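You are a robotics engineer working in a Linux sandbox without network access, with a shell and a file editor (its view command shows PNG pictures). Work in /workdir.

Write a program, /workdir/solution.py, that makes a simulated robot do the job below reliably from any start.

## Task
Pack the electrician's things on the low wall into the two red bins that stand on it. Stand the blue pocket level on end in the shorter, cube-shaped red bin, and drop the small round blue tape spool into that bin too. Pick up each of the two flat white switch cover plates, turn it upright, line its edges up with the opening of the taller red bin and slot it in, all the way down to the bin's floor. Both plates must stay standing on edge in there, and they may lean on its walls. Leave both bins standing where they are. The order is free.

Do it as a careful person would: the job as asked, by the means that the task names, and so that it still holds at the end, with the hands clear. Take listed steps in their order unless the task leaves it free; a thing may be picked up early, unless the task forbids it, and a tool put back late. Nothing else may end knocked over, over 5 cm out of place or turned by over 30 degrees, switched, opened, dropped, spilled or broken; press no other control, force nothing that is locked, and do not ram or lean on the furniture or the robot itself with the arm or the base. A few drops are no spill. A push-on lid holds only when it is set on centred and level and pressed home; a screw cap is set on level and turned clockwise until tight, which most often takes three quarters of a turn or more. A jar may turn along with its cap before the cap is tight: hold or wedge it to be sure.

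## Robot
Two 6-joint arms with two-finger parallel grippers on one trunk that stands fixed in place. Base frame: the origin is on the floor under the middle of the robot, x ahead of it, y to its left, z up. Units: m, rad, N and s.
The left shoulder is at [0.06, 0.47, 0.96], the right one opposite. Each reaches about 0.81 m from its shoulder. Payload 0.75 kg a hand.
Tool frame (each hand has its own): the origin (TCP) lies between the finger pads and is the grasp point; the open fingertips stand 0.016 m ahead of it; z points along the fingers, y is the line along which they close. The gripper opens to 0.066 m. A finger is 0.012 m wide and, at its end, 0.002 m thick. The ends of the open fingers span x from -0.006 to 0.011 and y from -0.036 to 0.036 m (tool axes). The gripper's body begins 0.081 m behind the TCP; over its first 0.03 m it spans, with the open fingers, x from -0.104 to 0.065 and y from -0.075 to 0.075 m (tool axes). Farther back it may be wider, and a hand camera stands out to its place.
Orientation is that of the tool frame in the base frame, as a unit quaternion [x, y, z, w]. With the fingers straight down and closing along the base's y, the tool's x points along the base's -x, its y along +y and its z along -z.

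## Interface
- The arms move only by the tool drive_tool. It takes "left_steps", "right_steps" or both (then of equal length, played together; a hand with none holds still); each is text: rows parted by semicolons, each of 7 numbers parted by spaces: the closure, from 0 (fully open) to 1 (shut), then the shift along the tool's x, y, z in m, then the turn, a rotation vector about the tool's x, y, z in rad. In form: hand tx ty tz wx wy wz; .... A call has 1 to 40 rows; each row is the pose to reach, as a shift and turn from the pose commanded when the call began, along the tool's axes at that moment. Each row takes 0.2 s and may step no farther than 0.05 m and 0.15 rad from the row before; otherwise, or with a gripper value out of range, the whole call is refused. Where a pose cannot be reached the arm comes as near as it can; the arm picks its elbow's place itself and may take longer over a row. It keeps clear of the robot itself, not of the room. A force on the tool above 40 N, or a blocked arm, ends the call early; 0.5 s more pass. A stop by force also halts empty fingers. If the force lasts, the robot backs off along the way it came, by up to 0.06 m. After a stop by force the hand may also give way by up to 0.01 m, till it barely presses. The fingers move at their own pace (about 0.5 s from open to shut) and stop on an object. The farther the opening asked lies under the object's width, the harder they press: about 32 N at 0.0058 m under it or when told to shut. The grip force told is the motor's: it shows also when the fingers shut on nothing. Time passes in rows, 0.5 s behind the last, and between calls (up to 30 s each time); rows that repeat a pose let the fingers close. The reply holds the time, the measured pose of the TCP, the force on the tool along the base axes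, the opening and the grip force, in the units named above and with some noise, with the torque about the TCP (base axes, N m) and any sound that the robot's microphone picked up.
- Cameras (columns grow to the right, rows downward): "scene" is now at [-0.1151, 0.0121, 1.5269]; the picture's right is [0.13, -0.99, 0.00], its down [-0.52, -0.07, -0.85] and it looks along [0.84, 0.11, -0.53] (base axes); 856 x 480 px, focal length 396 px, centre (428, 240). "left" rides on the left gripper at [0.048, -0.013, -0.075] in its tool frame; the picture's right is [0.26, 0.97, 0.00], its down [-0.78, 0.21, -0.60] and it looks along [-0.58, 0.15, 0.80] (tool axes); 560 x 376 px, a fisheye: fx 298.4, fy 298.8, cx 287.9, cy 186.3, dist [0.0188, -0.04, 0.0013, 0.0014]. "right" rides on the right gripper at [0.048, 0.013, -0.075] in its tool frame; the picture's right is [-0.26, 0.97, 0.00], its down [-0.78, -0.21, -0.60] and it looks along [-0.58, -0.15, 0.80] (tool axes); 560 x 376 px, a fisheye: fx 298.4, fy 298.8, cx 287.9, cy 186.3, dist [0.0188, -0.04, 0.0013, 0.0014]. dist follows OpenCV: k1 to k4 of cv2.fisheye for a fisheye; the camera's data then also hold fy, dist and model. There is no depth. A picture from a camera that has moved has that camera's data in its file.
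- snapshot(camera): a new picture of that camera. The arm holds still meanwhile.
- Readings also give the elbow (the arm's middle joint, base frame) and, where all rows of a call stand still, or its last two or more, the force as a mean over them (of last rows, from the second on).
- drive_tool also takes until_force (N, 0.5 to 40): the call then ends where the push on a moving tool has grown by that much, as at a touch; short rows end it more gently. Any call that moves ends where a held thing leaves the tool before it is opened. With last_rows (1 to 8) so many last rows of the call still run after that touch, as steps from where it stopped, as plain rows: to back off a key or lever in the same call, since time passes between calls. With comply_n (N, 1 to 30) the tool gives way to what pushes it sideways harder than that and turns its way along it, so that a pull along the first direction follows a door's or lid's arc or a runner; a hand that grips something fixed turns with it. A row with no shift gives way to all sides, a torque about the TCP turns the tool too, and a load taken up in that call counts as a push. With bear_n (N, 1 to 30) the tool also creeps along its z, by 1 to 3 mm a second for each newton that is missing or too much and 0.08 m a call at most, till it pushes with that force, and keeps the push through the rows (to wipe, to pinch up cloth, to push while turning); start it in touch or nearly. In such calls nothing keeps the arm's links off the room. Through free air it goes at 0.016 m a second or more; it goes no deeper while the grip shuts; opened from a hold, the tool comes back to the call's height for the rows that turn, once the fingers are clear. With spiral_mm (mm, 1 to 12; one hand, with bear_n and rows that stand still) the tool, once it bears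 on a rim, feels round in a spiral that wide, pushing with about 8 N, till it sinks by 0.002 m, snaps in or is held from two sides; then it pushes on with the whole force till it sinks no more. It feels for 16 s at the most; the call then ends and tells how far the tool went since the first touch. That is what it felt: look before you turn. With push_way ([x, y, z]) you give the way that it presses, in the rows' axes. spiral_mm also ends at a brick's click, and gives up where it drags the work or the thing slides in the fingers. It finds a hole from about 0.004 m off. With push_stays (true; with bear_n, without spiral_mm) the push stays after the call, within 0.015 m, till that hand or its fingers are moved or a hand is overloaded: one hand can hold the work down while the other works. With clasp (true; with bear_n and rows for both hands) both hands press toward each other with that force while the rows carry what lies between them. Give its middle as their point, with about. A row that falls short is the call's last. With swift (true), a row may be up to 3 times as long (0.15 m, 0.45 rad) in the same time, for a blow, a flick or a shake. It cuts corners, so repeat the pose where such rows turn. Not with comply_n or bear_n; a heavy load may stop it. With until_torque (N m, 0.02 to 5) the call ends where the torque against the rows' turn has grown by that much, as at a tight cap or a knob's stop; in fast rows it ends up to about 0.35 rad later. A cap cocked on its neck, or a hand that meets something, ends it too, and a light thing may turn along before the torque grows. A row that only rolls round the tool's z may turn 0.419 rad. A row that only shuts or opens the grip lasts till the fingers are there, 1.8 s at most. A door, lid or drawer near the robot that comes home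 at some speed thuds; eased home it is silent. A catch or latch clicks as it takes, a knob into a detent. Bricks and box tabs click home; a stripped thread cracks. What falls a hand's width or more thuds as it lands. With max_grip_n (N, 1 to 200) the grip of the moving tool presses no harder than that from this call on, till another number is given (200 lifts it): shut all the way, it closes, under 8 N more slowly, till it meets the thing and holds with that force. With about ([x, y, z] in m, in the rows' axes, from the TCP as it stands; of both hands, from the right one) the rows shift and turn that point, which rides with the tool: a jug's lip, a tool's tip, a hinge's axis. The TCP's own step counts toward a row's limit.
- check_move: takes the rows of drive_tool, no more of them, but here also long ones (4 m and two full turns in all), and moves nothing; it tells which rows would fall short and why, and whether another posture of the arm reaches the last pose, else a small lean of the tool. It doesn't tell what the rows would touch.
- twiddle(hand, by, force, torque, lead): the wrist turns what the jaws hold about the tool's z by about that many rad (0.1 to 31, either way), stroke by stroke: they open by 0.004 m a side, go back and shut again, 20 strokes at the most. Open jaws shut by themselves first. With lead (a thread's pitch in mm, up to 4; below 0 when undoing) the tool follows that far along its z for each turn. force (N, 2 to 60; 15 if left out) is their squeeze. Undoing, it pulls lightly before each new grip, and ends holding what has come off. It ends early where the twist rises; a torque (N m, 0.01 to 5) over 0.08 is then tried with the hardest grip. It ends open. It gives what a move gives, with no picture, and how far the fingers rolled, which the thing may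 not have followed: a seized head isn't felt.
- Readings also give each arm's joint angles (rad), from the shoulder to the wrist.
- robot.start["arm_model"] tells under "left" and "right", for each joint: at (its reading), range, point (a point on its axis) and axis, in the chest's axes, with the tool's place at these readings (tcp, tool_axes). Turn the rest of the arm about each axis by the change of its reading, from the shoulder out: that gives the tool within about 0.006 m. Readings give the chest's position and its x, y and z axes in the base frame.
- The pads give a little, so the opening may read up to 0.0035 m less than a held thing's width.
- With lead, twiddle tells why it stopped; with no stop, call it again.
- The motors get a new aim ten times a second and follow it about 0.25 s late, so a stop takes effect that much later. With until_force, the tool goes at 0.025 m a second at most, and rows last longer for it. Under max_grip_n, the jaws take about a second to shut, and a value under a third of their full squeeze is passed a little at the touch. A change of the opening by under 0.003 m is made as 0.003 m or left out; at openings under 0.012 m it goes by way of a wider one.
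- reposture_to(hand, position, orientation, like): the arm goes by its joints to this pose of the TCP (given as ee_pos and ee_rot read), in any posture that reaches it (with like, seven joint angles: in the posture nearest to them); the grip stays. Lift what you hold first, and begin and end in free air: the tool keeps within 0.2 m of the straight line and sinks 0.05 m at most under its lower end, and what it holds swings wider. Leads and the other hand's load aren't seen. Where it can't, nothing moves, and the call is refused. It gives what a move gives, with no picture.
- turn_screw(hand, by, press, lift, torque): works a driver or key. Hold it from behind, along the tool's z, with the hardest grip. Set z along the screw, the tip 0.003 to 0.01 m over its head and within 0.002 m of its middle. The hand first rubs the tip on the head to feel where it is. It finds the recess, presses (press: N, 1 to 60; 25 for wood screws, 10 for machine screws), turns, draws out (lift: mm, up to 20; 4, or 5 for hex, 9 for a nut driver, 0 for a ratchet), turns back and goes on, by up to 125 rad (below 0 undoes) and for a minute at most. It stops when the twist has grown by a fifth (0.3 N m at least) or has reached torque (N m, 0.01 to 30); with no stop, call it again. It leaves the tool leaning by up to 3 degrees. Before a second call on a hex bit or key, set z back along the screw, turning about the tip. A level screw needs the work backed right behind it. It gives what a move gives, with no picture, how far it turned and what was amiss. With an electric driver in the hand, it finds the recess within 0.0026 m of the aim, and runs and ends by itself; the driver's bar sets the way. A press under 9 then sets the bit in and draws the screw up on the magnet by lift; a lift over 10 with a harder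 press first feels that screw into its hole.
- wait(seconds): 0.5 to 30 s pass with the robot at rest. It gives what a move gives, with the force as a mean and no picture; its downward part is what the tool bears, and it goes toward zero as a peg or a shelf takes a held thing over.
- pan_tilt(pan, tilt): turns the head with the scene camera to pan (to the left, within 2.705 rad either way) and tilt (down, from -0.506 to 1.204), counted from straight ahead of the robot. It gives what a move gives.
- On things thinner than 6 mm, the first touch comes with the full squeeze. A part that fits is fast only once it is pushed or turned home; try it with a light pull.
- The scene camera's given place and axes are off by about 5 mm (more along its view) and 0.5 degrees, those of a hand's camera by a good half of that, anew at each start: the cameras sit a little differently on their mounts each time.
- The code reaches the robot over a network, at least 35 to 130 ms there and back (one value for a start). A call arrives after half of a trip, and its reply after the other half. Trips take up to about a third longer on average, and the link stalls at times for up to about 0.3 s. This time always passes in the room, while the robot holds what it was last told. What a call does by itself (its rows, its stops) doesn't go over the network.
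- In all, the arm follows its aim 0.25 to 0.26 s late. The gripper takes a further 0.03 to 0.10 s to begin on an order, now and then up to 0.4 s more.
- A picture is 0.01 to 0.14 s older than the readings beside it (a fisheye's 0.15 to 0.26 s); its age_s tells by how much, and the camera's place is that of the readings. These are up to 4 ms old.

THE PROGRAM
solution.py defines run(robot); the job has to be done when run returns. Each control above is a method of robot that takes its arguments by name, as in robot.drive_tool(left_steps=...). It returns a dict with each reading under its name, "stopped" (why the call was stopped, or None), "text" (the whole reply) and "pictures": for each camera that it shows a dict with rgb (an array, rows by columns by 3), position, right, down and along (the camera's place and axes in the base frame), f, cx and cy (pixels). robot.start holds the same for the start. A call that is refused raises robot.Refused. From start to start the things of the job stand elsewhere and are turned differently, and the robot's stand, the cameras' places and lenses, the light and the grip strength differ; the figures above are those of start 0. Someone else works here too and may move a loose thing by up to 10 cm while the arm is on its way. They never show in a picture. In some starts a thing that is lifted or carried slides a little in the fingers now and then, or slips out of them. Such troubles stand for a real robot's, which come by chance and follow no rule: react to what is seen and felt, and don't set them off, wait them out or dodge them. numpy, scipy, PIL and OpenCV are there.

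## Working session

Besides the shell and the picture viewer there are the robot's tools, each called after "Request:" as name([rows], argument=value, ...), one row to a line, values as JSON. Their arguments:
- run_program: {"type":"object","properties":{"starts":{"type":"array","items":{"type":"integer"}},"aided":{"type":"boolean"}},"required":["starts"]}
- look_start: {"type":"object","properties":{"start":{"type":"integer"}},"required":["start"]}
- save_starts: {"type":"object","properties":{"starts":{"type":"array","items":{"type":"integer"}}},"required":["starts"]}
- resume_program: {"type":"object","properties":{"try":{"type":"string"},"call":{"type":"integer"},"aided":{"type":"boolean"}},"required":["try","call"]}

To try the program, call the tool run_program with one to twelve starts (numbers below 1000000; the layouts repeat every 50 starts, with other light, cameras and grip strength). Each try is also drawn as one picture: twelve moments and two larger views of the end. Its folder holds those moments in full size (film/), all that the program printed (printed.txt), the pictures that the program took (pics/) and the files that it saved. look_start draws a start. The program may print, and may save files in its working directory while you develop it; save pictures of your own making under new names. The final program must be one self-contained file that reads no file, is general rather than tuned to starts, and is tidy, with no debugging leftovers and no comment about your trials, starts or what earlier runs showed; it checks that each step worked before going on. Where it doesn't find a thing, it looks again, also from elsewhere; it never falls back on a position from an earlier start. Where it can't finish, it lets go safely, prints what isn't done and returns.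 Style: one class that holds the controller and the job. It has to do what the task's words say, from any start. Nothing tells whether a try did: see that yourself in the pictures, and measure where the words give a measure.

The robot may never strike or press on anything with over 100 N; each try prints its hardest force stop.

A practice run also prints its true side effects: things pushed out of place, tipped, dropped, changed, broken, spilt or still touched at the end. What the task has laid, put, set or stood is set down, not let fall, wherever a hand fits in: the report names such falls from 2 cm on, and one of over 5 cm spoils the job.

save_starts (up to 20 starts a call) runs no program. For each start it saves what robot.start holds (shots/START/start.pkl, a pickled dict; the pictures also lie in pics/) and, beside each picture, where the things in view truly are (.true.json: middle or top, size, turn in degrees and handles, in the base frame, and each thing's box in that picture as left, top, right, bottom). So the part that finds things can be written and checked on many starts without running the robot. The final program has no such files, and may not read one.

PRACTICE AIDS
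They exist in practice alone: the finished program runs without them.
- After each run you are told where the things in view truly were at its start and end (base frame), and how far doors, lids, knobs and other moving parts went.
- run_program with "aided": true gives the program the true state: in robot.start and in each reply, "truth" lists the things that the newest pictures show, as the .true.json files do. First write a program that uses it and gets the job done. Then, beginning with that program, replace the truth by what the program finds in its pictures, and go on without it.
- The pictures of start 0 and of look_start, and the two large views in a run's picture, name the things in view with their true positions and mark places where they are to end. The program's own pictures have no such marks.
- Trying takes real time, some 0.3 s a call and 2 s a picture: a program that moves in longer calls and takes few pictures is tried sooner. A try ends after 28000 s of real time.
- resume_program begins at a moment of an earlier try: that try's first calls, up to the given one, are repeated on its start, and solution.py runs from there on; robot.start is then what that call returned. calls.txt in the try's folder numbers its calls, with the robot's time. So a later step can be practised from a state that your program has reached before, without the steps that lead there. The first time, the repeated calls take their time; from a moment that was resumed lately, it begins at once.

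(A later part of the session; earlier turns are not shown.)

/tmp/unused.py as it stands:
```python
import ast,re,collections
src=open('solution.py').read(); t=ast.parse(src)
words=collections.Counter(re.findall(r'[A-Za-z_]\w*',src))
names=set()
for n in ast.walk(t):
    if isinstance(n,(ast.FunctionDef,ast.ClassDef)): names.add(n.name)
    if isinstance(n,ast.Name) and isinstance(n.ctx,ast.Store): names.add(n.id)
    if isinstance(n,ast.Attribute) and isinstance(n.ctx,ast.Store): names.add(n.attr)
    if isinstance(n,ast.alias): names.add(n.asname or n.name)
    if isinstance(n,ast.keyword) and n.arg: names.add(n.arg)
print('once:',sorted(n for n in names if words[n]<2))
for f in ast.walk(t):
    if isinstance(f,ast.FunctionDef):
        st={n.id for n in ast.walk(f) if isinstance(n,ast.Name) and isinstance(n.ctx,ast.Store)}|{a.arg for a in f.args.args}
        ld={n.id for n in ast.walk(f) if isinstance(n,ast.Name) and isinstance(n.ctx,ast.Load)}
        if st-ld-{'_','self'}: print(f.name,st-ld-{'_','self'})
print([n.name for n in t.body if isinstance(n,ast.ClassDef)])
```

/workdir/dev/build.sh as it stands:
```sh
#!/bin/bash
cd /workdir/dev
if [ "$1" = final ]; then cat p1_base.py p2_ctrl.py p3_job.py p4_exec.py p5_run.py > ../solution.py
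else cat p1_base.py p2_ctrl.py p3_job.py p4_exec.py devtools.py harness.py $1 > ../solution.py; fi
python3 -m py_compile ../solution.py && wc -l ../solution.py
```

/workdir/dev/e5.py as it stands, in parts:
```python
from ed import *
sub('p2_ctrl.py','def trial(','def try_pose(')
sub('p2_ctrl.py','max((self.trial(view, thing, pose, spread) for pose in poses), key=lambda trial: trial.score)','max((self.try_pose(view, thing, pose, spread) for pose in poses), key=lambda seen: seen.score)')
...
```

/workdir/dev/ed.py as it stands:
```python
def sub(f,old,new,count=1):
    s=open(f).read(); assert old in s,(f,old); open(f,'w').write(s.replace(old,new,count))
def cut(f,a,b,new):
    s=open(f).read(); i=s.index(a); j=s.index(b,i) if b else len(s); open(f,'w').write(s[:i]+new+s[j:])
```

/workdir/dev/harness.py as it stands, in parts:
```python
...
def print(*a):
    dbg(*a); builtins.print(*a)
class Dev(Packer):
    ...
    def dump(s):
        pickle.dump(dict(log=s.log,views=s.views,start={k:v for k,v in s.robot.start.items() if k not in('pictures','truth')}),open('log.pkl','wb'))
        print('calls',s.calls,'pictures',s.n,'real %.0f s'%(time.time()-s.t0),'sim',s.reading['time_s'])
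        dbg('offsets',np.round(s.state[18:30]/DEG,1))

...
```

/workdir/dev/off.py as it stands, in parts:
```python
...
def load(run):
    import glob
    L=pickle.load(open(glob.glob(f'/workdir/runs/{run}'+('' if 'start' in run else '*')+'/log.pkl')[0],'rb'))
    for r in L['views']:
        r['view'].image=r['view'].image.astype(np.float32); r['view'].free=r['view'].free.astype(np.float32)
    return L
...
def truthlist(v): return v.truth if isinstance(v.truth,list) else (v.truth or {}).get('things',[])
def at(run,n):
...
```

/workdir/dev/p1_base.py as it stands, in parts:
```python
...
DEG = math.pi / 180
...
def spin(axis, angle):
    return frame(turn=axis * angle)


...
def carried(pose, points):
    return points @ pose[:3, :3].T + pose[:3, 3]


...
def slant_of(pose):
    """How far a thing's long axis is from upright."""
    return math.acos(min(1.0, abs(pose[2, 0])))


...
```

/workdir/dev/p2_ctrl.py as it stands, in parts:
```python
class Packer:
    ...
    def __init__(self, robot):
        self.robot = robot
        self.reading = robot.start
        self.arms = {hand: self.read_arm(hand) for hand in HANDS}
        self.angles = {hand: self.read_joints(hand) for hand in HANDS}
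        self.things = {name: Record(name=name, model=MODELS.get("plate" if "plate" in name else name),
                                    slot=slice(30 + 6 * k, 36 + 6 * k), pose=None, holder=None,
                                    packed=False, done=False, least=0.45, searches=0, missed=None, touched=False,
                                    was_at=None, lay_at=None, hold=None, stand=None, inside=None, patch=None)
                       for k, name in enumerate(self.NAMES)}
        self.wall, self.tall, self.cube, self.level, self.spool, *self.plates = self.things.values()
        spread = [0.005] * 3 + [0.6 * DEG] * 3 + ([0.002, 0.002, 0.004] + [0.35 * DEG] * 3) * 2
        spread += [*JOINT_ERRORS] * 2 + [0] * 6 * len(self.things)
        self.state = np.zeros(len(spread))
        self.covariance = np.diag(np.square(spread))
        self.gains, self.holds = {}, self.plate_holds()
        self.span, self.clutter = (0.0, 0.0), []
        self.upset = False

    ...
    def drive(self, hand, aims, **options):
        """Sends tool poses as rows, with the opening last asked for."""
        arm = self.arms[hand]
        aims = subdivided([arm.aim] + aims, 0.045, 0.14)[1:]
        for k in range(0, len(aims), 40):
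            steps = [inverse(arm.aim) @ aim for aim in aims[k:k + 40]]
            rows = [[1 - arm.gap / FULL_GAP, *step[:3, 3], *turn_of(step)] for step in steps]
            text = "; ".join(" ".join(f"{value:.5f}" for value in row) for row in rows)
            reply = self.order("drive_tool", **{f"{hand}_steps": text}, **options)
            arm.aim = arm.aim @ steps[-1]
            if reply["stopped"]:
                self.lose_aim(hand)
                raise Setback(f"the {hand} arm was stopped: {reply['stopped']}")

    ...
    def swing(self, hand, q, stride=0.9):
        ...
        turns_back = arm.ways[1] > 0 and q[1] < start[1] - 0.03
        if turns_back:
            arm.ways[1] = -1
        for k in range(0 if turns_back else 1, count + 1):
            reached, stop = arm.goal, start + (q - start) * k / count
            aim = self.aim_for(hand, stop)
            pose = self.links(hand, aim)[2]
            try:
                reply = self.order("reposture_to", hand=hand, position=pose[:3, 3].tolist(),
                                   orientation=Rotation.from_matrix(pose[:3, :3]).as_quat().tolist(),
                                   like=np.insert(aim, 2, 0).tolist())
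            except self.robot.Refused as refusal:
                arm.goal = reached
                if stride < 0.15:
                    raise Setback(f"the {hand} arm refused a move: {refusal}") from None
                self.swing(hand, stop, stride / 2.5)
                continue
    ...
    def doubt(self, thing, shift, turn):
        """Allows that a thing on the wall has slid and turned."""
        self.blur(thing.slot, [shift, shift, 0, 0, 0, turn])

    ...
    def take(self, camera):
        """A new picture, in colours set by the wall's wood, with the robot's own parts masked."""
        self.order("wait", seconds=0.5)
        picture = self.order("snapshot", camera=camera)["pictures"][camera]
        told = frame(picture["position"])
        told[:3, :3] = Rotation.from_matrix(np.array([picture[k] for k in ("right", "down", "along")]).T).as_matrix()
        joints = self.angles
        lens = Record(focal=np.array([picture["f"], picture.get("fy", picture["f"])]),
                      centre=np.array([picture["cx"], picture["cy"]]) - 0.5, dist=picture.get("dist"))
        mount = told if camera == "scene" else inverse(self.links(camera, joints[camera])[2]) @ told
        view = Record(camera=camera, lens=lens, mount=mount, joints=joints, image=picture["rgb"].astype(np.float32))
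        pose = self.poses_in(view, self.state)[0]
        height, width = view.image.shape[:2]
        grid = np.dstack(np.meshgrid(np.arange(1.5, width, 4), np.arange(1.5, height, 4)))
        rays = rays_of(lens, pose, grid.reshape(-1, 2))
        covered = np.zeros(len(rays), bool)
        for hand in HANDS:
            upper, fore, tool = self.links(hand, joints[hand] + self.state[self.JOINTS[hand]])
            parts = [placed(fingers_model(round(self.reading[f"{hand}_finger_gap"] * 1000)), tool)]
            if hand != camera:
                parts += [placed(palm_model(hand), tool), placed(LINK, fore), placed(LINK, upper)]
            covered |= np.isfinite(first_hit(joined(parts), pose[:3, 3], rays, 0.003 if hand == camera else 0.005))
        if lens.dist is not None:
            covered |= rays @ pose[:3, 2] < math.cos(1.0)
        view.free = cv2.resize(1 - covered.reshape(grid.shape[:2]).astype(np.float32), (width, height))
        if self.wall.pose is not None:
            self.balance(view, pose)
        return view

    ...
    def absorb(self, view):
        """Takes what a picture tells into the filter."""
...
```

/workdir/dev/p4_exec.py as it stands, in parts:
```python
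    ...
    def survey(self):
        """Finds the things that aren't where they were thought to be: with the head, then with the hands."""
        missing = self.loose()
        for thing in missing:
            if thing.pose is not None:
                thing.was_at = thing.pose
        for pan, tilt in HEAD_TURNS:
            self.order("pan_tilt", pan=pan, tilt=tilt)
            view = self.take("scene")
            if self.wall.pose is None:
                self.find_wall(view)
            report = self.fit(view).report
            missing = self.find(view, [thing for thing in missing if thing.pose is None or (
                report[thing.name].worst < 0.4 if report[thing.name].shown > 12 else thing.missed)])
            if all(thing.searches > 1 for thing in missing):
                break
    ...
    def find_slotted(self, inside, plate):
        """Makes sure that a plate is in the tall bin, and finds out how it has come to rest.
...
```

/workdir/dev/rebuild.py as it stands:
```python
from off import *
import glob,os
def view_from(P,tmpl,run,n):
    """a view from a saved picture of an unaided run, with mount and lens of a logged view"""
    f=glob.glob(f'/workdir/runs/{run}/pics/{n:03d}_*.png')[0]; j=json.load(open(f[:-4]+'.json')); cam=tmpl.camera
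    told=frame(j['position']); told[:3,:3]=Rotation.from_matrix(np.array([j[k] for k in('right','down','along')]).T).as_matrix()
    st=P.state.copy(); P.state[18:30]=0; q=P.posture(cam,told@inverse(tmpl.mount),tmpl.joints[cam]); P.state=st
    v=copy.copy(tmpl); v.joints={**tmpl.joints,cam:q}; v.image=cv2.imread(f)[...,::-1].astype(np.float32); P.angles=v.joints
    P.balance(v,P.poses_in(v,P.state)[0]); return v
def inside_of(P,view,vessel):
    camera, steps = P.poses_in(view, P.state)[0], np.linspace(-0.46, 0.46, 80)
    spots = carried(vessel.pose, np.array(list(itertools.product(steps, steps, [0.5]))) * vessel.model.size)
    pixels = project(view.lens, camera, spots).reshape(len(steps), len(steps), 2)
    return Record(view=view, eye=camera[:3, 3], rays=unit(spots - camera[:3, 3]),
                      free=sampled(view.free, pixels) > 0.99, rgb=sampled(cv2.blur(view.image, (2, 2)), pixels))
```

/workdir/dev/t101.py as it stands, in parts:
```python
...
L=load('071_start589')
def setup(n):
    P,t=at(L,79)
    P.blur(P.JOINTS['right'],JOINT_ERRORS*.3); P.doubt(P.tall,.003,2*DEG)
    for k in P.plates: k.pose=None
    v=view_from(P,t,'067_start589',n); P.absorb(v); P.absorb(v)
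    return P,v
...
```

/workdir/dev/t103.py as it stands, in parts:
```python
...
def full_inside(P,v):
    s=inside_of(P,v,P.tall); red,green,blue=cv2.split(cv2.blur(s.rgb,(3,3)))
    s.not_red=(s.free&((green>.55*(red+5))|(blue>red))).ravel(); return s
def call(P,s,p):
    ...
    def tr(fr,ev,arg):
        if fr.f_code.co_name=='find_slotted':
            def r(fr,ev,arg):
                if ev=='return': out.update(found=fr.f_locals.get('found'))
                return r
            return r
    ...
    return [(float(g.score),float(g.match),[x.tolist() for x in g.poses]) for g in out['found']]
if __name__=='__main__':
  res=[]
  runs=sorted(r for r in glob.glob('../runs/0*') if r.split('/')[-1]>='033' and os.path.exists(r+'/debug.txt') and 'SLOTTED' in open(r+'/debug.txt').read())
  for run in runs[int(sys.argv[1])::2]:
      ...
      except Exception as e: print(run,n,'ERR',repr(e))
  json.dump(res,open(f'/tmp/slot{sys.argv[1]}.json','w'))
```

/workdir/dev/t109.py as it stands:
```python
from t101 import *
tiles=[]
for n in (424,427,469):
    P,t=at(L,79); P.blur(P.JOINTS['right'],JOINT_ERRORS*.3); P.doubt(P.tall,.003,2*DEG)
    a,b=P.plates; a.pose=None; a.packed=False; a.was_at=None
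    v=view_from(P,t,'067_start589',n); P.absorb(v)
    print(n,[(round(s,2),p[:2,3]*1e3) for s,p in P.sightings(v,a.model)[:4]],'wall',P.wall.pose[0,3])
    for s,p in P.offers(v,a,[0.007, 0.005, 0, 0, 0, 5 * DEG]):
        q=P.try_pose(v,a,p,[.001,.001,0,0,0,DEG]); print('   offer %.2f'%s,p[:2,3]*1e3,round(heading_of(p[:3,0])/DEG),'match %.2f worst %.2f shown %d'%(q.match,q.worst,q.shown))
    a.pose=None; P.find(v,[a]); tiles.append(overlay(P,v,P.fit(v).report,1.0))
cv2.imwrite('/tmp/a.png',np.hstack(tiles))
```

```bash
cd /workdir/dev; python3 - <<'E'
from ed import *
sub('p2_ctrl.py','inside=None, patch=None)','inside=None, patch=np.False_)')
E
cat > t111.py <<'E'
from rebuild import *
import re
from t103 import full_inside
def call(P,s,p):
    out={}
    def tr(fr,ev,arg):
        if fr.f_code.co_name=='find_slotted':
            def r(fr,ev,arg):
                if ev=='return': out.update(score=float(fr.f_locals['score']),paler=bool(fr.f_locals['paler']),lean=slant_of(fr.f_locals['best'])/DEG)
                return r
            return r
    sys.settrace(tr)
    try: P.find_slotted(s,p); out['ok']=True
    except Setback as e: out['ok']=False
    sys.settrace(None); return out
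if __name__=='__main__':
  res=[]
  runs=sorted(r for r in glob.glob('../runs/0*') if r.split('/')[-1]>='025' and os.path.exists(r+'/debug.txt') and 'SLOTTED' in open(r+'/debug.txt').read())
  for run in runs[int(sys.argv[1])::2]:
    ns=[int(n) for n in re.findall(r'TRUTH v(\d+) \[.*\(\'(?:switch|tall)',open(run+'/debug.txt').read())]; run=run.split('/')[-1]
    try: L=load(run)
    except Exception: continue
    patch=np.False_
    for n in ns:
      try:
        P,v=at(L,n); ps=[p for p in P.plates if p.packed]
        prev=[r for r in L['views'] if r['n']==n-1][0]; p=[p for p in ps if prev['things'][p.name][1]]
        if not p: continue
        p=p[0]; P.absorb(v); s=full_inside(P,v); o=[q for q in P.plates if q is not p][0]
        z=[k['centre'][2] for k in truthlist(v) if 'plate' in k['name'] and k['centre'][2]>.9]
        if len(ps)==2: o.patch=patch; res.append(dict(run=run,n=n,kind='pos',z=z,**call(P,s,p)))
        else:
            res.append(dict(run=run,n=n,kind='first',z=z,**call(P,s,p))); patch=p.patch
            if not p.packed: continue
            I=p.inside; foot=carried(spin(Z,-p.stand[0])@I,X*.057)[1]
            o.packed=True; o.stand=(p.stand[0],foot+.013*(-1)**n)
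            res.append(dict(run=run,n=n,kind='neg',z=z,**call(P,s,o)))
      except Exception as e: print(run,n,'ERR',repr(e)[:80])
  json.dump(res,open(f'/tmp/slot{sys.argv[1]}.json','w'))
E
export OMP_NUM_THREADS=1 OPENBLAS_NUM_THREADS=1; (python3 t111.py 0 > /tmp/s0.txt 2>&1 &  python3 t111.py 1 > /tmp/s1.txt 2>&1; wait); cat /tmp/s0.txt /tmp/s1.txt | cut -c1-100 | head; python3 - <<'E'
import json,numpy as np
R=json.load(open('/tmp/slot0.json'))+json.load(open('/tmp/slot1.json'))
for kind in ('first','pos','neg'):
    S=[r for r in R if r['kind']==kind]; print(kind,len(S),'ok',sum(r['ok'] for r in S),'paler',sum(r['paler'] for r in S),np.round(np.percentile([r['score'] for r in S],[0,2,10,50,90,100]),2))
    for r in S:
        if kind!='neg' and (not r['ok'] or r['score']<.25 or r['lean']>30): print('  ',r)
E
cat > t112.py <<'E'
from t101 import *
from t111 import call
P,v=setup(278); a,b=P.plates; a.packed=b.packed=False; P.find_slotted(full_inside(P,v),b); I=b.inside; patch=b.patch
P,v=setup(392); s=full_inside(P,v)
for t2,a2 in itertools.product((-7,4),(.016,-.012)):
    a,b=P.plates; b.inside=I; b.packed=True; b.patch=patch; a.stand=(t2*DEG,a2); print(t2,a2,call(P,s,a))
P,t=at('039_start30',65); v=view_from(P,t,'038_start30',333); P.doubt(P.tall,.002,DEG); P.absorb(v)
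print([q.packed for q in P.plates]); P.plates[0].stand=(0,-.012); print(call(P,full_inside(P,v),P.plates[0]))
E
python3 t112.py; python3 t109.py
```

```text
025_start17 44 ERR KeyError("local variable ''score'' is not defined")
025_start17 71 ERR KeyError("local variable ''score'' is not defined")
025_start20 60 ERR KeyError("local variable ''score'' is not defined")
025_start20 94 ERR KeyError("local variable ''score'' is not defined")
025_start25 51 ERR KeyError("local variable ''score'' is not defined")
025_start25 80 ERR KeyError("local variable ''score'' is not defined")
025_start29 83 ERR KeyError("local variable ''score'' is not defined")
026_start29 61 ERR KeyError("local variable ''score'' is not defined")
026_start29 88 ERR KeyError("local variable ''score'' is not defined")
026_start53 50 ERR KeyError("local variable ''score'' is not defined")
first 90 ok 90 paler 0 [0.47 0.59 0.64 0.75 0.84 0.9 ]
pos 90 ok 90 paler 90 [0.15 0.21 0.27 0.66 0.75 0.81]
   {'run': '034_start129', 'n': 90, 'kind': 'pos', 'z': [0.933, 0.933], 'score': 0.22708415894336764, 'paler': True, 'lean': 9.185263093400241, 'ok': True}
   {'run': '035_start158', 'n': 61, 'kind': 'pos', 'z': [0.933, 0.931], 'score': 0.16602348105405423, 'paler': True, 'lean': 8.894123728900516, 'ok': True}
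   {'run': '063_start54', 'n': 87, 'kind': 'pos', 'z': [0.933, 0.932], 'score': 0.23786362742302358, 'paler': True, 'lean': 11.716552228669807, 'ok': True}
   {'run': '034_start70', 'n': 77, 'kind': 'pos', 'z': [0.93, 0.928], 'score': 0.24588902601727378, 'paler': True, 'lean': 28.045641561380386, 'ok': True}
   {'run': '035_start157', 'n': 89, 'kind': 'pos', 'z': [0.933, 0.932], 'score': 0.24172461549151716, 'paler': True, 'lean': 0.0, 'ok': True}
   {'run': '066_start539', 'n': 91, 'kind': 'pos', 'z': [0.933, 0.932], 'score': 0.1451412492618372, 'paler': True, 'lean': 9.574131178459934, 'ok': True}
neg 90 ok 7 paler 0 [0.   0.02 0.04 0.08 0.21 0.43]
-7 0.016 {'score': 0.11485858208135538, 'paler': True, 'lean': 46.0959630691557, 'ok': True}
-7 -0.012 {'score': 0.11485858208135538, 'paler': True, 'lean': 46.0959630691557, 'ok': True}
4 0.016 {'score': 0.20801680254399801, 'paler': True, 'lean': 31.049946961706638, 'ok': True}
4 -0.012 {'score': 0.23068173494353345, 'paler': True, 'lean': 23.742657879670606, 'ok': True}
[True, True]
{'score': 0.1770651922130445, 'paler': True, 'lean': 35.284132356951396, 'ok': True}
424 [] wall 0.5127591055466775
427 [(np.float32(0.42), array([ 517.32, -335.28]))] wall 0.5127686981080907
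469 [(np.float32(0.42), array([ 517.33, -335.33]))] wall 0.512769167965485
```

```bash
cd /workdir/dev; ./build.sh final; cd ..; awk 'length>120' solution.py; python3 /tmp/unused.py; diff solution.py dev/bak/final_v5.py; cp solution.py dev/bak/final_v6.py; for p in p1_base p2_ctrl p3_job p4_exec; do cp dev/$p.py dev/bak/${p}_c15.py; done
```

```text
2086 ../solution.py
once: ['__init__', 'max_grip_n', 'orientation', 'repeat', 'returnPoints']
['Setback', 'Packer']
436c436
<                                     was_at=None, lay_at=None, hold=None, stand=None, inside=None, patch=np.False_)
---
>                                     was_at=None, lay_at=None, hold=None, stand=None, inside=None)
1042c1042
<         """A thing's likeliest places in a picture, each with a score; from near by, its whole outline has to fit."""
---
>         """A thing's likeliest places in a picture, each with a score."""
1051c1051
<             if seen.score > (0.35 if score > 0.4 else 0.5) and (view.camera == "scene" or seen.worst > 0.55):
---
>             if seen.score > (0.35 if score > 0.4 else 0.5):
1955d1954
<         Where it has tipped that one, they fit poorly, and a new pale patch has to tell that it is there.
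1958,1959c1957
<         first = next((other for other in self.plates if other.packed and other is not plate), None)
<         earlier = [first.inside] if first else []
---
>         earlier = [other.inside for other in self.plates if other.packed and other is not plate]
1990c1988
<         ways = costs((-3, 0, 3, -round(wrapped(turn / DEG, 90))), 0.002), costs(range(len(earlier) + 1), 0)
---
>         ways = costs((-3, 0, 3), 0.002), costs(range(len(earlier) + 1), 0)
1997,1998c1995
<         paler = first and np.mean(inside.not_red & ~first.patch) > 0.02
<         if score < 0.22 and not paler or inside.not_red.mean() < 0.02:
---
>         if score < 0.11 or inside.not_red.mean() < 0.02:
2001d1997
<         plate.patch = cv2.dilate(np.uint8(inside.not_red.reshape(inside.free.shape)), None).ravel() > 0
```

Request:
run_program(starts=[601,604,607,611,616,622,627,634,639,648])

```text
start 601: the program ran to its end; ended at 429 s after 331 calls; force stops 0; side effects: none; picture: runs/072_start601/film.png
truly, at the start (base frame, m): pocket level middle [0.556, 0.208, 0.883], turned -121.0 degrees; thread tape spool middle [0.59, -0.067, 0.878], turned 108.0 degrees; switch cover plate middle [0.557, -0.317, 0.875], turned -178.0 degrees; switch cover plate middle [0.56, -0.447, 0.875], turned -90.0 degrees; tall parts bin middle [0.573, -0.187, 0.939], turned 114.0 degrees
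truly, at the end (base frame, m): pocket level middle [0.586, 0.385, 0.961], turned -41.0 degrees; parts bin top [0.554, 0.406, 0.876], turned 11.0 degrees; thread tape spool middle [0.54, 0.416, 0.882], turned 111.0 degrees; switch cover plate middle [0.576, -0.188, 0.933], turned 100.0 degrees; tall parts bin top [0.575, -0.186, 0.876], turned 113.0 degrees; switch cover plate middle [0.57, -0.177, 0.933], turned 109.0 degrees; bottle cap middle [0.575, -0.691, 1.162], turned -90.0 degrees; steel water bottle middle [0.575, -0.691, 0.997], turned -90.0 degrees; sealed wire nut pack middle [0.564, -0.576, 0.906], turned -100.0 degrees; shed door key middle [0.531, 0.619, 0.873], turned to -0.0 degrees (shut -22.0, open 22.0); parts bin middle [0.554, 0.406, 0.919], turned 11.0 degrees; key bunch middle [0.57, 0.557, 0.879], turned -90.0 degrees; side door key middle [0.57, 0.639, 0.873], turned to 0.0 degrees (shut -22.0, open 22.0)
truly, parts that move: shed door key turns from -22 (shut) to 22 (open) degrees: -0 at the start, -0 to -0 on the way, -0 at the end; side door key turns from -22 (shut) to 22 (open) degrees: 0 at the start, 0 to 0 on the way, 0 at the end; front door key turns from -22 (shut) to 22 (open) degrees: 0 at the start, 0 to 0 on the way, 0 at the end

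start 604: the program ran to its end; ended at 582 s after 444 calls; force stops 4, the hardest at 40 N; side effects: none; picture: runs/072_start604/film.png
truly, at the start (base frame, m): pocket level middle [0.59, 0.138, 0.883], turned 106.0 degrees; thread tape spool middle [0.598, -0.091, 0.878], turned -3.0 degrees; switch cover plate middle [0.55, -0.38, 0.875], turned -90.0 degrees; switch cover plate middle [0.56, -0.497, 0.875], turned -90.0 degrees; tall parts bin middle [0.57, -0.25, 0.939], turned -90.0 degrees; parts bin middle [0.561, 0.372, 0.919], turned 15.0 degrees; shed door key middle [0.531, 0.569, 0.873], turned to -0.0 degrees (shut -22.0, open 22.0); key bunch middle [0.57, 0.507, 0.879], turned -90.0 degrees; side door key middle [0.57, 0.589, 0.873], turned to 0.0 degrees (shut -22.0, open 22.0); front door key middle [0.609, 0.569, 0.873], turned to 0.0 degrees (shut -22.0, open 22.0)
truly, at the end (base frame, m): pocket level middle [0.594, 0.358, 0.961], turned 11.0 degrees; parts bin top [0.562, 0.372, 0.876], turned 15.0 degrees; thread tape spool middle [0.547, 0.374, 0.882], turned 34.0 degrees; switch cover plate middle [0.567, -0.251, 0.933], turned 162.0 degrees; tall parts bin top [0.57, -0.25, 0.876], turned -90.0 degrees; switch cover plate middle [0.584, -0.253, 0.933], turned 0.0 degrees; bottle cap middle [0.575, -0.741, 1.162], turned -90.0 degrees; shed door key middle [0.531, 0.569, 0.873], turned to -0.0 degrees (shut -22.0, open 22.0); steel water bottle middle [0.575, -0.741, 0.997], turned -90.0 degrees; sealed wire nut pack middle [0.565, -0.626, 0.906], turned -102.0 degrees; key bunch middle [0.57, 0.507, 0.879], turned -90.0 degrees; side door key middle [0.57, 0.589, 0.873], turned to 0.0 degrees (shut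 -22.0, open 22.0); parts bin middle [0.562, 0.372, 0.919], turned 15.0 degrees; front door key middle [0.609, 0.569, 0.873], turned to 0.0 degrees (shut -22.0, open 22.0)
truly, parts that move: shed door key turns from -22 (shut) to 22 (open) degrees: -0 at the start, -0 to -0 on the way, -0 at the end; side door key turns from -22 (shut) to 22 (open) degrees: 0 at the start, 0 to 0 on the way, 0 at the end; front door key turns from -22 (shut) to 22 (open) degrees: 0 at the start, 0 to 0 on the way, 0 at the end
Setback: the level isn't where it was
Setback: the left arm was stopped: stopped in row 6 (left hand): the held thing left the tool; the commanded pose is now the measured one
Setback: the left arm was stopped: stopped (left hand): the force on the tool passed its limit at 40 N (the readings are from after the stop); the commanded pose is now the measured one
Setback: the left arm was stopped: stopped (left hand): the force on the tool passed its limit at 40 N (the readings are from after the stop); the commanded pose is now the measured one
Setback: the left arm was stopped: stopped (left hand): the force on the tool passed its limit at 40 N (the readings are from after the stop); the commanded pose is now the measured one
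Setback: the left arm was stopped: stopped (left hand): the force on the tool passed its limit at 40 N (the readings are from after the stop); the commanded pose is now the measured one
Setback: the left arm was stopped: stopped in row 6 (left hand): the held thing left the tool; the commanded pose is now the measured one

start 607: the program ran to its end; ended at 431 s after 336 calls; force stops 0; side effects: none; picture: runs/072_start607/film.png
truly, at the start (base frame, m): pocket level middle [0.557, 0.135, 0.883], turned 55.0 degrees; thread tape spool middle [0.547, -0.023, 0.878], turned 6.0 degrees; switch cover plate middle [0.55, -0.33, 0.875], turned -90.0 degrees; switch cover plate middle [0.56, -0.447, 0.875], turned -90.0 degrees; tall parts bin middle [0.552, -0.171, 0.939], turned -82.0 degrees
truly, at the end (base frame, m): pocket level middle [0.601, 0.423, 0.961], turned 168.0 degrees; parts bin top [0.569, 0.437, 0.876], turned 109.0 degrees; thread tape spool middle [0.559, 0.442, 0.882], turned 62.0 degrees; switch cover plate middle [0.55, -0.165, 0.933], turned -10.0 degrees; tall parts bin top [0.552, -0.171, 0.876], turned -82.0 degrees; switch cover plate middle [0.564, -0.168, 0.933], turned -175.0 degrees; bottle cap middle [0.575, -0.69, 1.162], turned -90.0 degrees; steel water bottle middle [0.575, -0.69, 0.997], turned -90.0 degrees; sealed wire nut pack middle [0.564, -0.576, 0.906], turned -100.0 degrees; shed door key middle [0.531, 0.619, 0.873], turned to -0.0 degrees (shut -22.0, open 22.0); parts bin middle [0.569, 0.437, 0.919], turned 109.0 degrees; key bunch middle [0.57, 0.557, 0.879], turned -90.0 degrees; side door key middle [0.57, 0.639, 0.873], turned to 0.0 degrees (shut -22.0, open 22.0)
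truly, parts that move: shed door key turns from -22 (shut) to 22 (open) degrees: -0 at the start, -0 to -0 on the way, -0 at the end; side door key turns from -22 (shut) to 22 (open) degrees: 0 at the start, 0 to 0 on the way, 0 at the end; front door key turns from -22 (shut) to 22 (open) degrees: 0 at the start, 0 to 0 on the way, 0 at the end
Setback: the spool isn't where it was

start 611: the program ran to its end; ended at 438 s after 356 calls; force stops 0; side effects: none; picture: runs/072_start611/film.png
truly, at the start (base frame, m): pocket level middle [0.575, 0.204, 0.883], turned 60.0 degrees; thread tape spool middle [0.577, 0.033, 0.878], turned 3.0 degrees; switch cover plate middle [0.55, -0.33, 0.875], turned -90.0 degrees; switch cover plate middle [0.56, -0.447, 0.875], turned -90.0 degrees; tall parts bin middle [0.58, -0.07, 0.939], turned -102.0 degrees; shed door key middle [0.531, 0.619, 0.873], turned to -0.0 degrees (shut -22.0, open 22.0); side door key middle [0.57, 0.639, 0.873], turned to 0.0 degrees (shut -22.0, open 22.0); key bunch middle [0.57, 0.557, 0.879], turned -90.0 degrees
truly, at the end (base frame, m): pocket level middle [0.585, 0.451, 0.961], turned 52.0 degrees; parts bin top [0.558, 0.434, 0.876], turned -16.0 degrees; thread tape spool middle [0.545, 0.426, 0.882], turned 75.0 degrees; switch cover plate middle [0.581, -0.061, 0.933], turned -93.0 degrees; tall parts bin top [0.58, -0.066, 0.876], turned -103.0 degrees; switch cover plate middle [0.57, -0.068, 0.933], turned -3.0 degrees; bottle cap middle [0.575, -0.69, 1.162], turned -90.0 degrees; steel water bottle middle [0.575, -0.69, 0.997], turned -90.0 degrees; sealed wire nut pack middle [0.564, -0.576, 0.906], turned -100.0 degrees; shed door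 key middle [0.531, 0.619, 0.873], turned to -0.0 degrees (shut -22.0, open 22.0); parts bin middle [0.558, 0.434, 0.919], turned -16.0 degrees; key bunch middle [0.57, 0.557, 0.879], turned -90.0 degrees; side door key middle [0.57, 0.639, 0.873], turned to 0.0 degrees (shut -22.0, open 22.0)
truly, parts that move: shed door key turns from -22 (shut) to 22 (open) degrees: -0 at the start, -0 to -0 on the way, -0 at the end; side door key turns from -22 (shut) to 22 (open) degrees: 0 at the start, 0 to 0 on the way, 0 at the end; front door key turns from -22 (shut) to 22 (open) degrees: 0 at the start, 0 to 0 on the way, 0 at the end
Setback: the level isn't where it was

start 616: the program ran to its end; ended at 448 s after 353 calls; force stops 0; side effects: none; picture: runs/072_start616/film.png
truly, at the start (base frame, m): pocket level middle [0.562, 0.23, 0.883], turned -130.0 degrees; thread tape spool middle [0.594, -0.019, 0.878], turned -150.0 degrees; switch cover plate middle [0.557, -0.326, 0.875], turned -179.0 degrees; switch cover plate middle [0.56, -0.447, 0.875], turned -90.0 degrees; tall parts bin middle [0.569, -0.126, 0.939], turned 19.0 degrees
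truly, at the end (base frame, m): pocket level middle [0.595, 0.37, 0.961], turned -42.0 degrees; parts bin top [0.567, 0.395, 0.876], turned -177.0 degrees; thread tape spool middle [0.55, 0.409, 0.882], turned -138.0 degrees; switch cover plate middle [0.563, -0.124, 0.933], turned -108.0 degrees; tall parts bin top [0.569, -0.126, 0.876], turned 19.0 degrees; switch cover plate middle [0.57, -0.137, 0.933], turned 111.0 degrees; bottle cap middle [0.575, -0.69, 1.162], turned -90.0 degrees; steel water bottle middle [0.575, -0.69, 0.997], turned -90.0 degrees; sealed wire nut pack middle [0.564, -0.576, 0.906], turned -100.0 degrees; shed door key middle [0.531, 0.619, 0.873], turned to -0.0 degrees (shut -22.0, open 22.0); key bunch middle [0.57, 0.557, 0.879], turned -90.0 degrees; parts bin middle [0.567, 0.395, 0.919], turned -177.0 degrees; side door key middle [0.57, 0.639, 0.873], turned to 0.0 degrees (shut -22.0, open 22.0)
truly, parts that move: shed door key turns from -22 (shut) to 22 (open) degrees: -0 at the start, -0 to -0 on the way, -0 at the end; side door key turns from -22 (shut) to 22 (open) degrees: 0 at the start, 0 to 0 on the way, 0 at the end; front door key turns from -22 (shut) to 22 (open) degrees: 0 at the start, 0 to 0 on the way, 0 at the end
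Setback: the spool isn't where it was

start 622: the program ran to its end; ended at 446 s after 375 calls; force stops 2, the hardest at 40 N; side effects: none; picture: runs/072_start622/film.png
truly, at the start (base frame, m): pocket level middle [0.555, 0.202, 0.883], turned 58.0 degrees; thread tape spool middle [0.574, 0.037, 0.878], turned -86.0 degrees; switch cover plate middle [0.555, -0.291, 0.875], turned -100.0 degrees; switch cover plate middle [0.56, -0.447, 0.875], turned -90.0 degrees; tall parts bin middle [0.566, -0.138, 0.939], turned 109.0 degrees; shed door key middle [0.531, 0.619, 0.873], turned to -0.0 degrees (shut -22.0, open 22.0); side door key middle [0.57, 0.639, 0.873], turned to 0.0 degrees (shut -22.0, open 22.0); key bunch middle [0.57, 0.557, 0.879], turned -90.0 degrees
truly, at the end (base frame, m): pocket level middle [0.607, 0.365, 0.961], turned -145.0 degrees; parts bin top [0.573, 0.366, 0.876], turned 40.0 degrees; thread tape spool middle [0.559, 0.367, 0.882], turned -62.0 degrees; switch cover plate middle [0.568, -0.142, 0.933], turned -118.0 degrees; tall parts bin top [0.567, -0.138, 0.876], turned 108.0 degrees; switch cover plate middle [0.562, -0.125, 0.933], turned -63.0 degrees; bottle cap middle [0.575, -0.69, 1.162], turned -90.0 degrees; steel water bottle middle [0.575, -0.69, 0.997], turned -90.0 degrees; sealed wire nut pack middle [0.564, -0.576, 0.906], turned -100.0 degrees; shed door key middle [0.531, 0.619, 0.873], turned to -0.0 degrees (shut -22.0, open 22.0); key bunch middle [0.57, 0.557, 0.879], turned -90.0 degrees; side door key middle [0.57, 0.639, 0.873], turned to 0.0 degrees (shut -22.0, open 22.0); parts bin middle [0.573, 0.366, 0.919], turned 40.0 degrees
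truly, parts that move: shed door key turns from -22 (shut) to 22 (open) degrees: -0 at the start, -0 to -0 on the way, -0 at the end; side door key turns from -22 (shut) to 22 (open) degrees: 0 at the start, 0 to 0 on the way, 0 at the end; front door key turns from -22 (shut) to 22 (open) degrees: 0 at the start, 0 to 0 on the way, 0 at the end
Setback: the spool isn't where it was

start 627: the program ran to its end; ended at 415 s after 346 calls; force stops 0; side effects: none; picture: runs/072_start627/film.png
truly, at the start (base frame, m): pocket level middle [0.535, 0.306, 0.883], turned -83.0 degrees; thread tape spool middle [0.599, 0.137, 0.878], turned -150.0 degrees; switch cover plate middle [0.55, -0.23, 0.875], turned -90.0 degrees; switch cover plate middle [0.56, -0.347, 0.875], turned -90.0 degrees; bottle cap middle [0.575, -0.59, 1.162], turned -90.0 degrees; steel water bottle middle [0.575, -0.59, 0.997], turned -90.0 degrees; sealed wire nut pack middle [0.564, -0.476, 0.906], turned -100.0 degrees; tall parts bin middle [0.579, -0.007, 0.939], turned -128.0 degrees
truly, at the end (base frame, m): pocket level middle [0.587, 0.532, 0.961], turned 39.0 degrees; parts bin top [0.558, 0.512, 0.876], turned -95.0 degrees; thread tape spool middle [0.543, 0.504, 0.882], turned -87.0 degrees; switch cover plate middle [0.579, -0.007, 0.933], turned -67.0 degrees; tall parts bin top [0.579, -0.007, 0.876], turned -128.0 degrees; switch cover plate middle [0.592, -0.012, 0.933], turned 140.0 degrees; bottle cap middle [0.575, -0.59, 1.162], turned -90.0 degrees; steel water bottle middle [0.575, -0.59, 0.997], turned -90.0 degrees; parts bin middle [0.558, 0.512, 0.919], turned -95.0 degrees; sealed wire nut pack middle [0.564, -0.476, 0.906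], turned -100.0 degrees; shed door key middle [0.531, 0.719, 0.873], turned to -0.0 degrees (shut -22.0, open 22.0); key bunch middle [0.57, 0.657, 0.879], turned -90.0 degrees; brad box middle [0.575, -0.782, 0.939], turned -62.0 degrees; pin nail box middle [0.585, -0.7, 0.881], turned 10.0 degrees
truly, parts that move: shed door key turns from -22 (shut) to 22 (open) degrees: -0 at the start, -0 to -0 on the way, -0 at the end; front door key turns from -22 (shut) to 22 (open) degrees: 0 at the start, 0 to 0 on the way, 0 at the end; side door key turns from -22 (shut) to 22 (open) degrees: 0 at the start, 0 to 0 on the way, 0 at the end

start 634: the program ran to its end; ended at 368 s after 310 calls; force stops 0; side effects: none; picture: runs/072_start634/film.png
truly, at the start (base frame, m): pocket level middle [0.564, 0.254, 0.883], turned 52.0 degrees; thread tape spool middle [0.542, 0.084, 0.878], turned 28.0 degrees; switch cover plate middle [0.565, -0.236, 0.875], turned 138.0 degrees; switch cover plate middle [0.56, -0.397, 0.875], turned -90.0 degrees; tall parts bin middle [0.573, -0.093, 0.939], turned -110.0 degrees; parts bin middle [0.558, 0.432, 0.919], turned 18.0 degrees
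truly, at the end (base frame, m): pocket level middle [0.591, 0.417, 0.961], turned -169.0 degrees; parts bin top [0.558, 0.432, 0.876], turned 18.0 degrees; thread tape spool middle [0.549, 0.438, 0.882], turned 48.0 degrees; switch cover plate middle [0.57, -0.097, 0.933], turned -29.0 degrees; tall parts bin top [0.573, -0.094, 0.876], turned -110.0 degrees; switch cover plate middle [0.585, -0.101, 0.933], turned 159.0 degrees; bottle cap middle [0.575, -0.641, 1.162], turned -90.0 degrees; steel water bottle middle [0.575, -0.641, 0.997], turned -90.0 degrees; sealed wire nut pack middle [0.564, -0.526, 0.906], turned -100.0 degrees; parts bin middle [0.558, 0.432, 0.919], turned 18.0 degrees; shed door key middle [0.531, 0.669, 0.873], turned to -0.0 degrees (shut -22.0, open 22.0); key bunch middle [0.57, 0.607, 0.879], turned -90.0 degrees; side door key middle [0.57, 0.689, 0.873], turned to 0.0 degrees (shut -22.0, open 22.0)
truly, parts that move: shed door key turns from -22 (shut) to 22 (open) degrees: -0 at the start, -0 to -0 on the way, -0 at the end; side door key turns from -22 (shut) to 22 (open) degrees: 0 at the start, 0 to 0 on the way, 0 at the end; front door key turns from -22 (shut) to 22 (open) degrees: 0 at the start, 0 to 0 on the way, 0 at the end

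start 639: the program ran to its end; ended at 464 s after 368 calls; force stops 0; side effects: none; picture: runs/072_start639/film.png
truly, at the start (base frame, m): pocket level middle [0.569, 0.185, 0.883], turned 41.0 degrees; thread tape spool middle [0.549, 0.017, 0.878], turned -96.0 degrees; switch cover plate middle [0.55, -0.33, 0.875], turned -90.0 degrees; switch cover plate middle [0.56, -0.447, 0.875], turned -90.0 degrees; tall parts bin middle [0.582, -0.142, 0.939], turned 98.0 degrees
truly, at the end (base frame, m): pocket level middle [0.598, 0.395, 0.961], turned 137.0 degrees; parts bin top [0.57, 0.42, 0.876], turned -90.0 degrees; thread tape spool middle [0.56, 0.429, 0.882], turned -99.0 degrees; switch cover plate middle [0.581, -0.137, 0.933], turned 55.0 degrees; tall parts bin top [0.582, -0.142, 0.876], turned 98.0 degrees; switch cover plate middle [0.57, -0.142, 0.933], turned 8.0 degrees; bottle cap middle [0.575, -0.69, 1.162], turned -90.0 degrees; steel water bottle middle [0.575, -0.69, 0.997], turned -90.0 degrees; shed door key middle [0.531, 0.619, 0.873], turned to -0.0 degrees (shut -22.0, open 22.0); sealed wire nut pack middle [0.567, -0.576, 0.906], turned -104.0 degrees; key bunch middle [0.57, 0.557, 0.879], turned -90.0 degrees; parts bin middle [0.57, 0.42, 0.919], turned -90.0 degrees; side door key middle [0.57, 0.639, 0.873], turned to 0.0 degrees (shut -22.0, open 22.0)
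truly, parts that move: shed door key turns from -22 (shut) to 22 (open) degrees: -0 at the start, -0 to -0 on the way, -0 at the end; side door key turns from -22 (shut) to 22 (open) degrees: 0 at the start, 0 to 0 on the way, 0 at the end; front door key turns from -22 (shut) to 22 (open) degrees: 0 at the start, 0 to 0 on the way, 0 at the end
Setback: the spool isn't where it was
Setback: the second plate has turned in the fingers

start 648: the program ran to its end; ended at 360 s after 286 calls; force stops 0; side effects: none; picture: runs/072_start648/film.png
truly, at the start (base frame, m): pocket level middle [0.591, 0.341, 0.883], turned -67.0 degrees; thread tape spool middle [0.595, 0.134, 0.878], turned 134.0 degrees; switch cover plate middle [0.577, -0.222, 0.875], turned -11.0 degrees; switch cover plate middle [0.56, -0.347, 0.875], turned -90.0 degrees; bottle cap middle [0.575, -0.59, 1.162], turned -90.0 degrees; steel water bottle middle [0.575, -0.59, 0.997], turned -90.0 degrees; sealed wire nut pack middle [0.564, -0.476, 0.906], turned -100.0 degrees; tall parts bin middle [0.56, 0.02, 0.939], turned 162.0 degrees
truly, at the end (base frame, m): pocket level middle [0.592, 0.547, 0.961], turned -130.0 degrees; parts bin top [0.571, 0.521, 0.876], turned -90.0 degrees; thread tape spool middle [0.566, 0.508, 0.882], turned -122.0 degrees; switch cover plate middle [0.558, 0.02, 0.933], turned -67.0 degrees; switch cover plate middle [0.548, 0.024, 0.933], turned 172.0 degrees; bottle cap middle [0.575, -0.59, 1.162], turned -90.0 degrees; steel water bottle middle [0.575, -0.59, 0.997], turned -90.0 degrees; parts bin middle [0.571, 0.521, 0.919], turned -90.0 degrees; sealed wire nut pack middle [0.564, -0.476, 0.906], turned -100.0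 degrees; shed door key middle [0.531, 0.719, 0.873], turned to -0.0 degrees (shut -22.0, open 22.0); key bunch middle [0.57, 0.657, 0.879], turned -90.0 degrees; brad box middle [0.575, -0.782, 0.939], turned -62.0 degrees; pin nail box middle [0.585, -0.7, 0.881], turned 10.0 degrees
truly, parts that move: shed door key turns from -22 (shut) to 22 (open) degrees: -0 at the start, -0 to -0 on the way, -0 at the end; front door key turns from -22 (shut) to 22 (open) degrees: 0 at the start, 0 to 0 on the way, 0 at the end; side door key turns from -22 (shut) to 22 (open) degrees: 0 at the start, 0 to 0 on the way, 0 at the end
```

View /workdir/runs/072_start604/film.png

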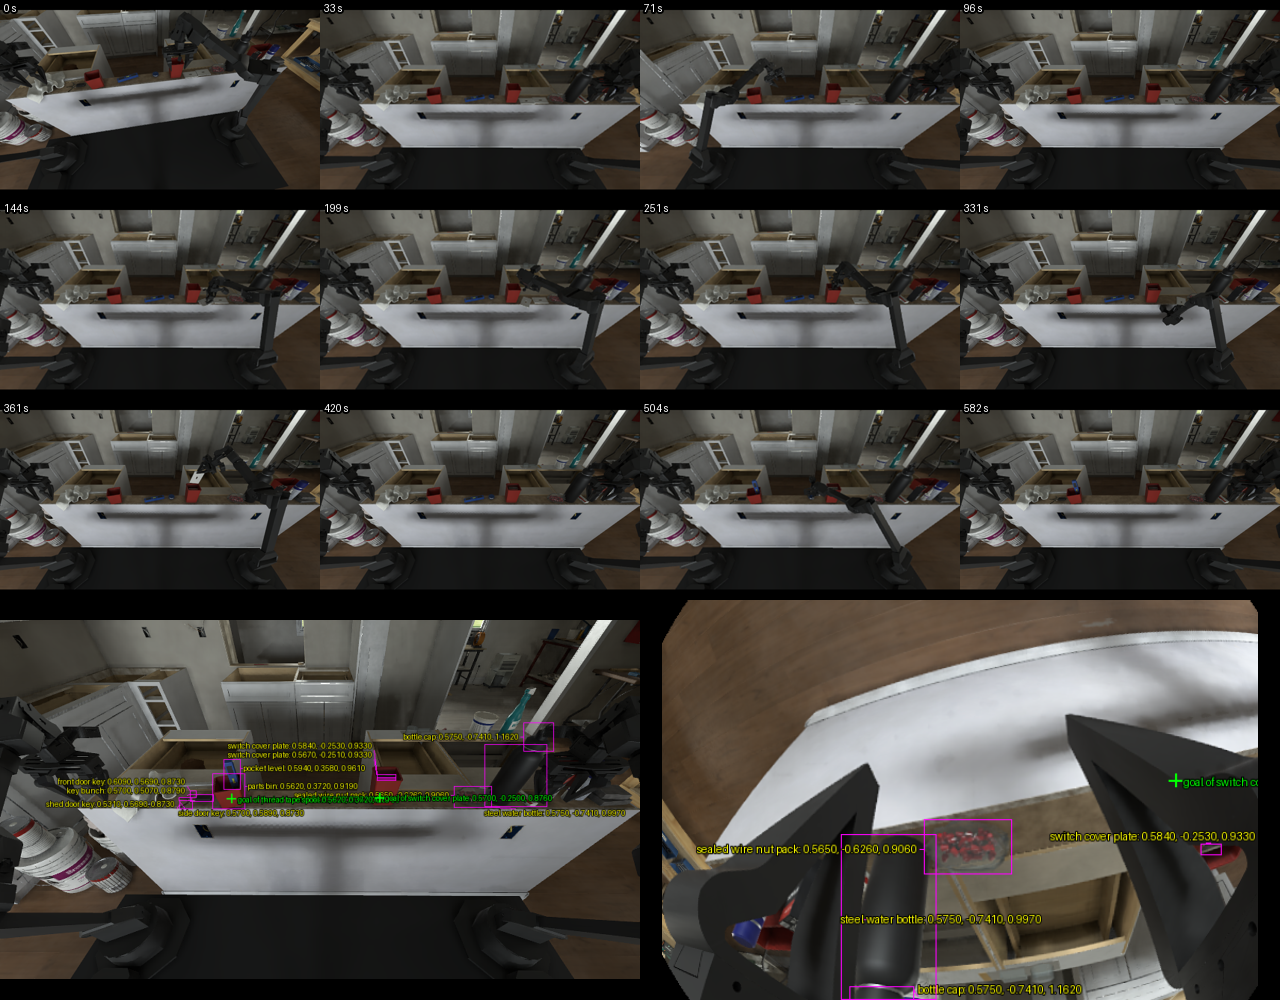

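```bash
cd /workdir/runs; ls 072_start604 072_start604/film; awk '{printf "%s:%s:%s ", $1,$2,$4; if (NF>4) {for(i=5;i<=NF;i++) printf "%s ", $i}}' 072_start604/calls.txt | sed 's/reposture_to/R/g; s/drive_tool/D/g; s/snapshot/S/g; s/wait/w/g; s/pan_tilt/P/g' | cut -c1-3300; echo; ls 072_start604/pics | grep png | tr '\n' ' ' | sed 's/.png//g' | cut -c1-900
```

```text
072_start604:
calls.txt
film
film.png
pics
printed.txt
solution.py

072_start604/film:
00_0s.png
01_33s.png
02_71s.png
03_96s.png
04_144s.png
05_199s.png
06_251s.png
07_331s.png
08_361s.png
09_420s.png
10_504s.png
11_582s.png
1:1.2:R 2:2.3:w 3:2.4:S 4:3.9:R 5:5.4:R 6:6.5:w 7:6.6:S 8:7.8:P 9:8.9:w 10:9.0:S 11:13.0:D 12:14.7:R 13:15.8:w 14:15.9:S 15:18.2:R 16:19.3:w 17:19.4:S 18:21.5:R 19:23.3:R 20:24.2:R 21:25.3:w 22:25.4:S 23:27.4:w 24:28.7:R 25:29.8:R 26:31.4:R 27:32.5:P 28:33.6:w 29:33.7:S 30:36.2:R 31:37.8:R 32:38.9:w 33:39.0:S 34:41.0:D 35:42.1:w 36:42.2:S 37:44.1:D 38:45.2:w 39:45.3:S 40:46.9:D 41:49.3:D 42:50.9:w 43:52.5:D 44:53.9:R 45:55.2:R 46:56.6:R 47:57.7:P 48:58.8:w 49:58.9:S 50:61.8:R 51:63.6:R 52:64.7:w 53:64.7:S 54:67.0:R 55:67.8:R 56:69.3:w 57:70.6:R 58:72.2:w 59:73.6:R 60:75.3:R 61:76.4:P 62:77.5:w 63:77.5:S 64:80.0:R 65:81.8:R 66:82.9:w 67:83.0:S 68:85.8:R 69:87.4:w 70:88.6:R 71:90.2:w 72:91.6:R 73:93.3:R 74:94.4:P 75:95.5:w 76:95.6:S 77:97.0:D 78:98.6:R 79:99.7:w 80:99.8:S 81:102.2:R 82:103.2:w 83:103.3:S 84:112.7:R 85:115.0:R 86:116.2:R 87:117.3:w 88:117.4:S 89:119.0:D 90:120.1:w 91:120.2:S 92:122.0:D 93:123.1:w 94:123.2:S 95:127.4:D 96:129.2:D 97:130.3:w 98:130.4:S 99:133.7:R 100:134.7:w 101:134.8:S 102:136.6:D 103:137.7:w 104:137.8:S 105:139.8:D 106:140.9:w 107:141.0:S 108:144.2:D 109:146.0:D 110:147.1:w 111:147.2:S 112:151.8:R 113:153.5:R 114:154.5:R 115:155.6:w 116:155.7:S 117:157.5:D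 118:158.8:w 119:158.9:S 120:160.9:D 121:162.0:w 122:162.1:S 123:166.3:D 124:168.3:D 125:169.4:w 126:169.5:S 127:172.8:R 128:175.0:R 129:177.2:R 130:178.3:w 131:178.4:S 132:180.0:D 133:181.1:w 134:181.2:S 135:183.2:D 136:184.3:w 137:184.4:S 138:187.8:D 139:189.8:D 140:190.9:w 141:191.0:S 142:192.8:D 143:196.4:R 144:197.3:R 145:198.9:R 146:200.6:R 147:201.8:R 148:202.9:w 149:203.0:S 150:204.5:w 151:204.6:S 152:207.1:D 153:208.1:w 154:208.2:S 155:210.1:D 156:211.2:w 157:211.3:S 158:212.6:D 159:213.9:D 160:215.8:D 161:216.8:w 162:216.9:S 163:221.5:R 164:223.2:R 165:224.9:R 166:226.0:R 167:227.1:w 168:227.2:S 169:228.2:R 170:229.3:w 171:229.4:S 172:232.2:R 173:233.2:R 174:234.2:R 175:235.1:R 176:236.2:w 177:236.2:S 178:237.6:w 179:237.7:S 180:239.1:D 181:240.7:D 182:241.8:w 183:241.9:S 184:243.9:D 185:245.7:D 186:246.8:w 187:246.9:S 188:248.8:D 189:250.7:D 190:252.0:D 191:254.0:D 192:255.8:D 193:257.4:D 194:259.9:R 195:262.3:R 196:263.4:w 197:263.5:S 198:269.5:R 199:271.2:R 200:272.3:w 201:272.4:S 202:274.0:D 203:275.1:w 204:275.2:S 205:276.9:D 206:278.0:w 207:278.1:S 208:282.0:D 209:283.8:D 210:284.9:w 211:285.0:S 212:287.0:R 213:288.1:w 214:288.2:S 215:289.7:D 216:290.8:w 217:290.9:S 218:292.7:D 219:293.8:w 220:293.8:S 221:297.0:D 222:298.8:D 223:299.9:w 224:300.0:S 225:301.8:R 226:302.8:w 227:302.9:S 228:304.7:D 229:305.8:w 230:305.9:S 231:307.9:D 232:309.0:w 233:309.1:S 234:312.5:D 235:314.5:D 236:315.6:w 237:315.7:S 238:317.4:D 239:320.1:R 240:321.9:R 241:323.6:R 242:324.9:R 243:326.0:w 244:326.1:S 245:327.3:w 246:327.4:S 247:329.8:D 248:330.9:w 249:331.0:S 250:332.9:D 251:334.0:w 252:334.1:S 253:335.8:D 254:337.6:D 255:338.7:w 256:338.8:S 257:344.2:R 258:345.5:R 259:347.4:R 260:349.3:R 261:350.5:R 262:351.6:w 263:351.6:S 264:353.9:R 265:354.9:R 266:355.9:R 267:357.0:R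 268:357.9:R 269:359.0:w 270:359.1:S 271:360.4:w 272:360.5:S 273:362.1:D 274:363.7:D 275:364.8:w 276:364.9:S 277:366.7:D 278:368.2:D 279:369.4:w 280:369.4:S 281:371.2:D 282:372.8:D 283:374.0:D 284:376.0:D 285:377.8:D 286:379.3:D 287:380.5:R 288:382.9:R 289:385.3:R 290:386.4:w 291:386.5:S 292:38

000_left 000_right 000_scene 003_left 008_right 011_scene 016_left 019_left 025_left 034_scene 039_left 042_left 046_left 058_scene 063_left 075_scene 080_left 091_scene 095_right 099_right 105_right 109_right 112_right 117_right 121_right 124_right 127_right 132_right 138_right 141_right 145_right 150_right 155_right 159_right 162_right 167_right 176_right 178_scene 181_scene 184_scene 189_scene 195_right 199_scene 205_right 207_scene 211_right 215_right 226_right 231_right 234_right 237_right 242_right 245_right 248_right 251_right 256_right 259_right 262_right 265_right 270_right 277_right 279_scene 282_scene 285_scene 289_scene 296_right 304_right 306_scene 310_right 314_right 326_right 331_left 335_left 339_left 342_left 352_scene 356_left 360_left 363_left 366_left 371_left 378_left 380_scene 384_left 387_left 403_left 412_right 415_right 418_right 424_right 427_right 434_right 442
```

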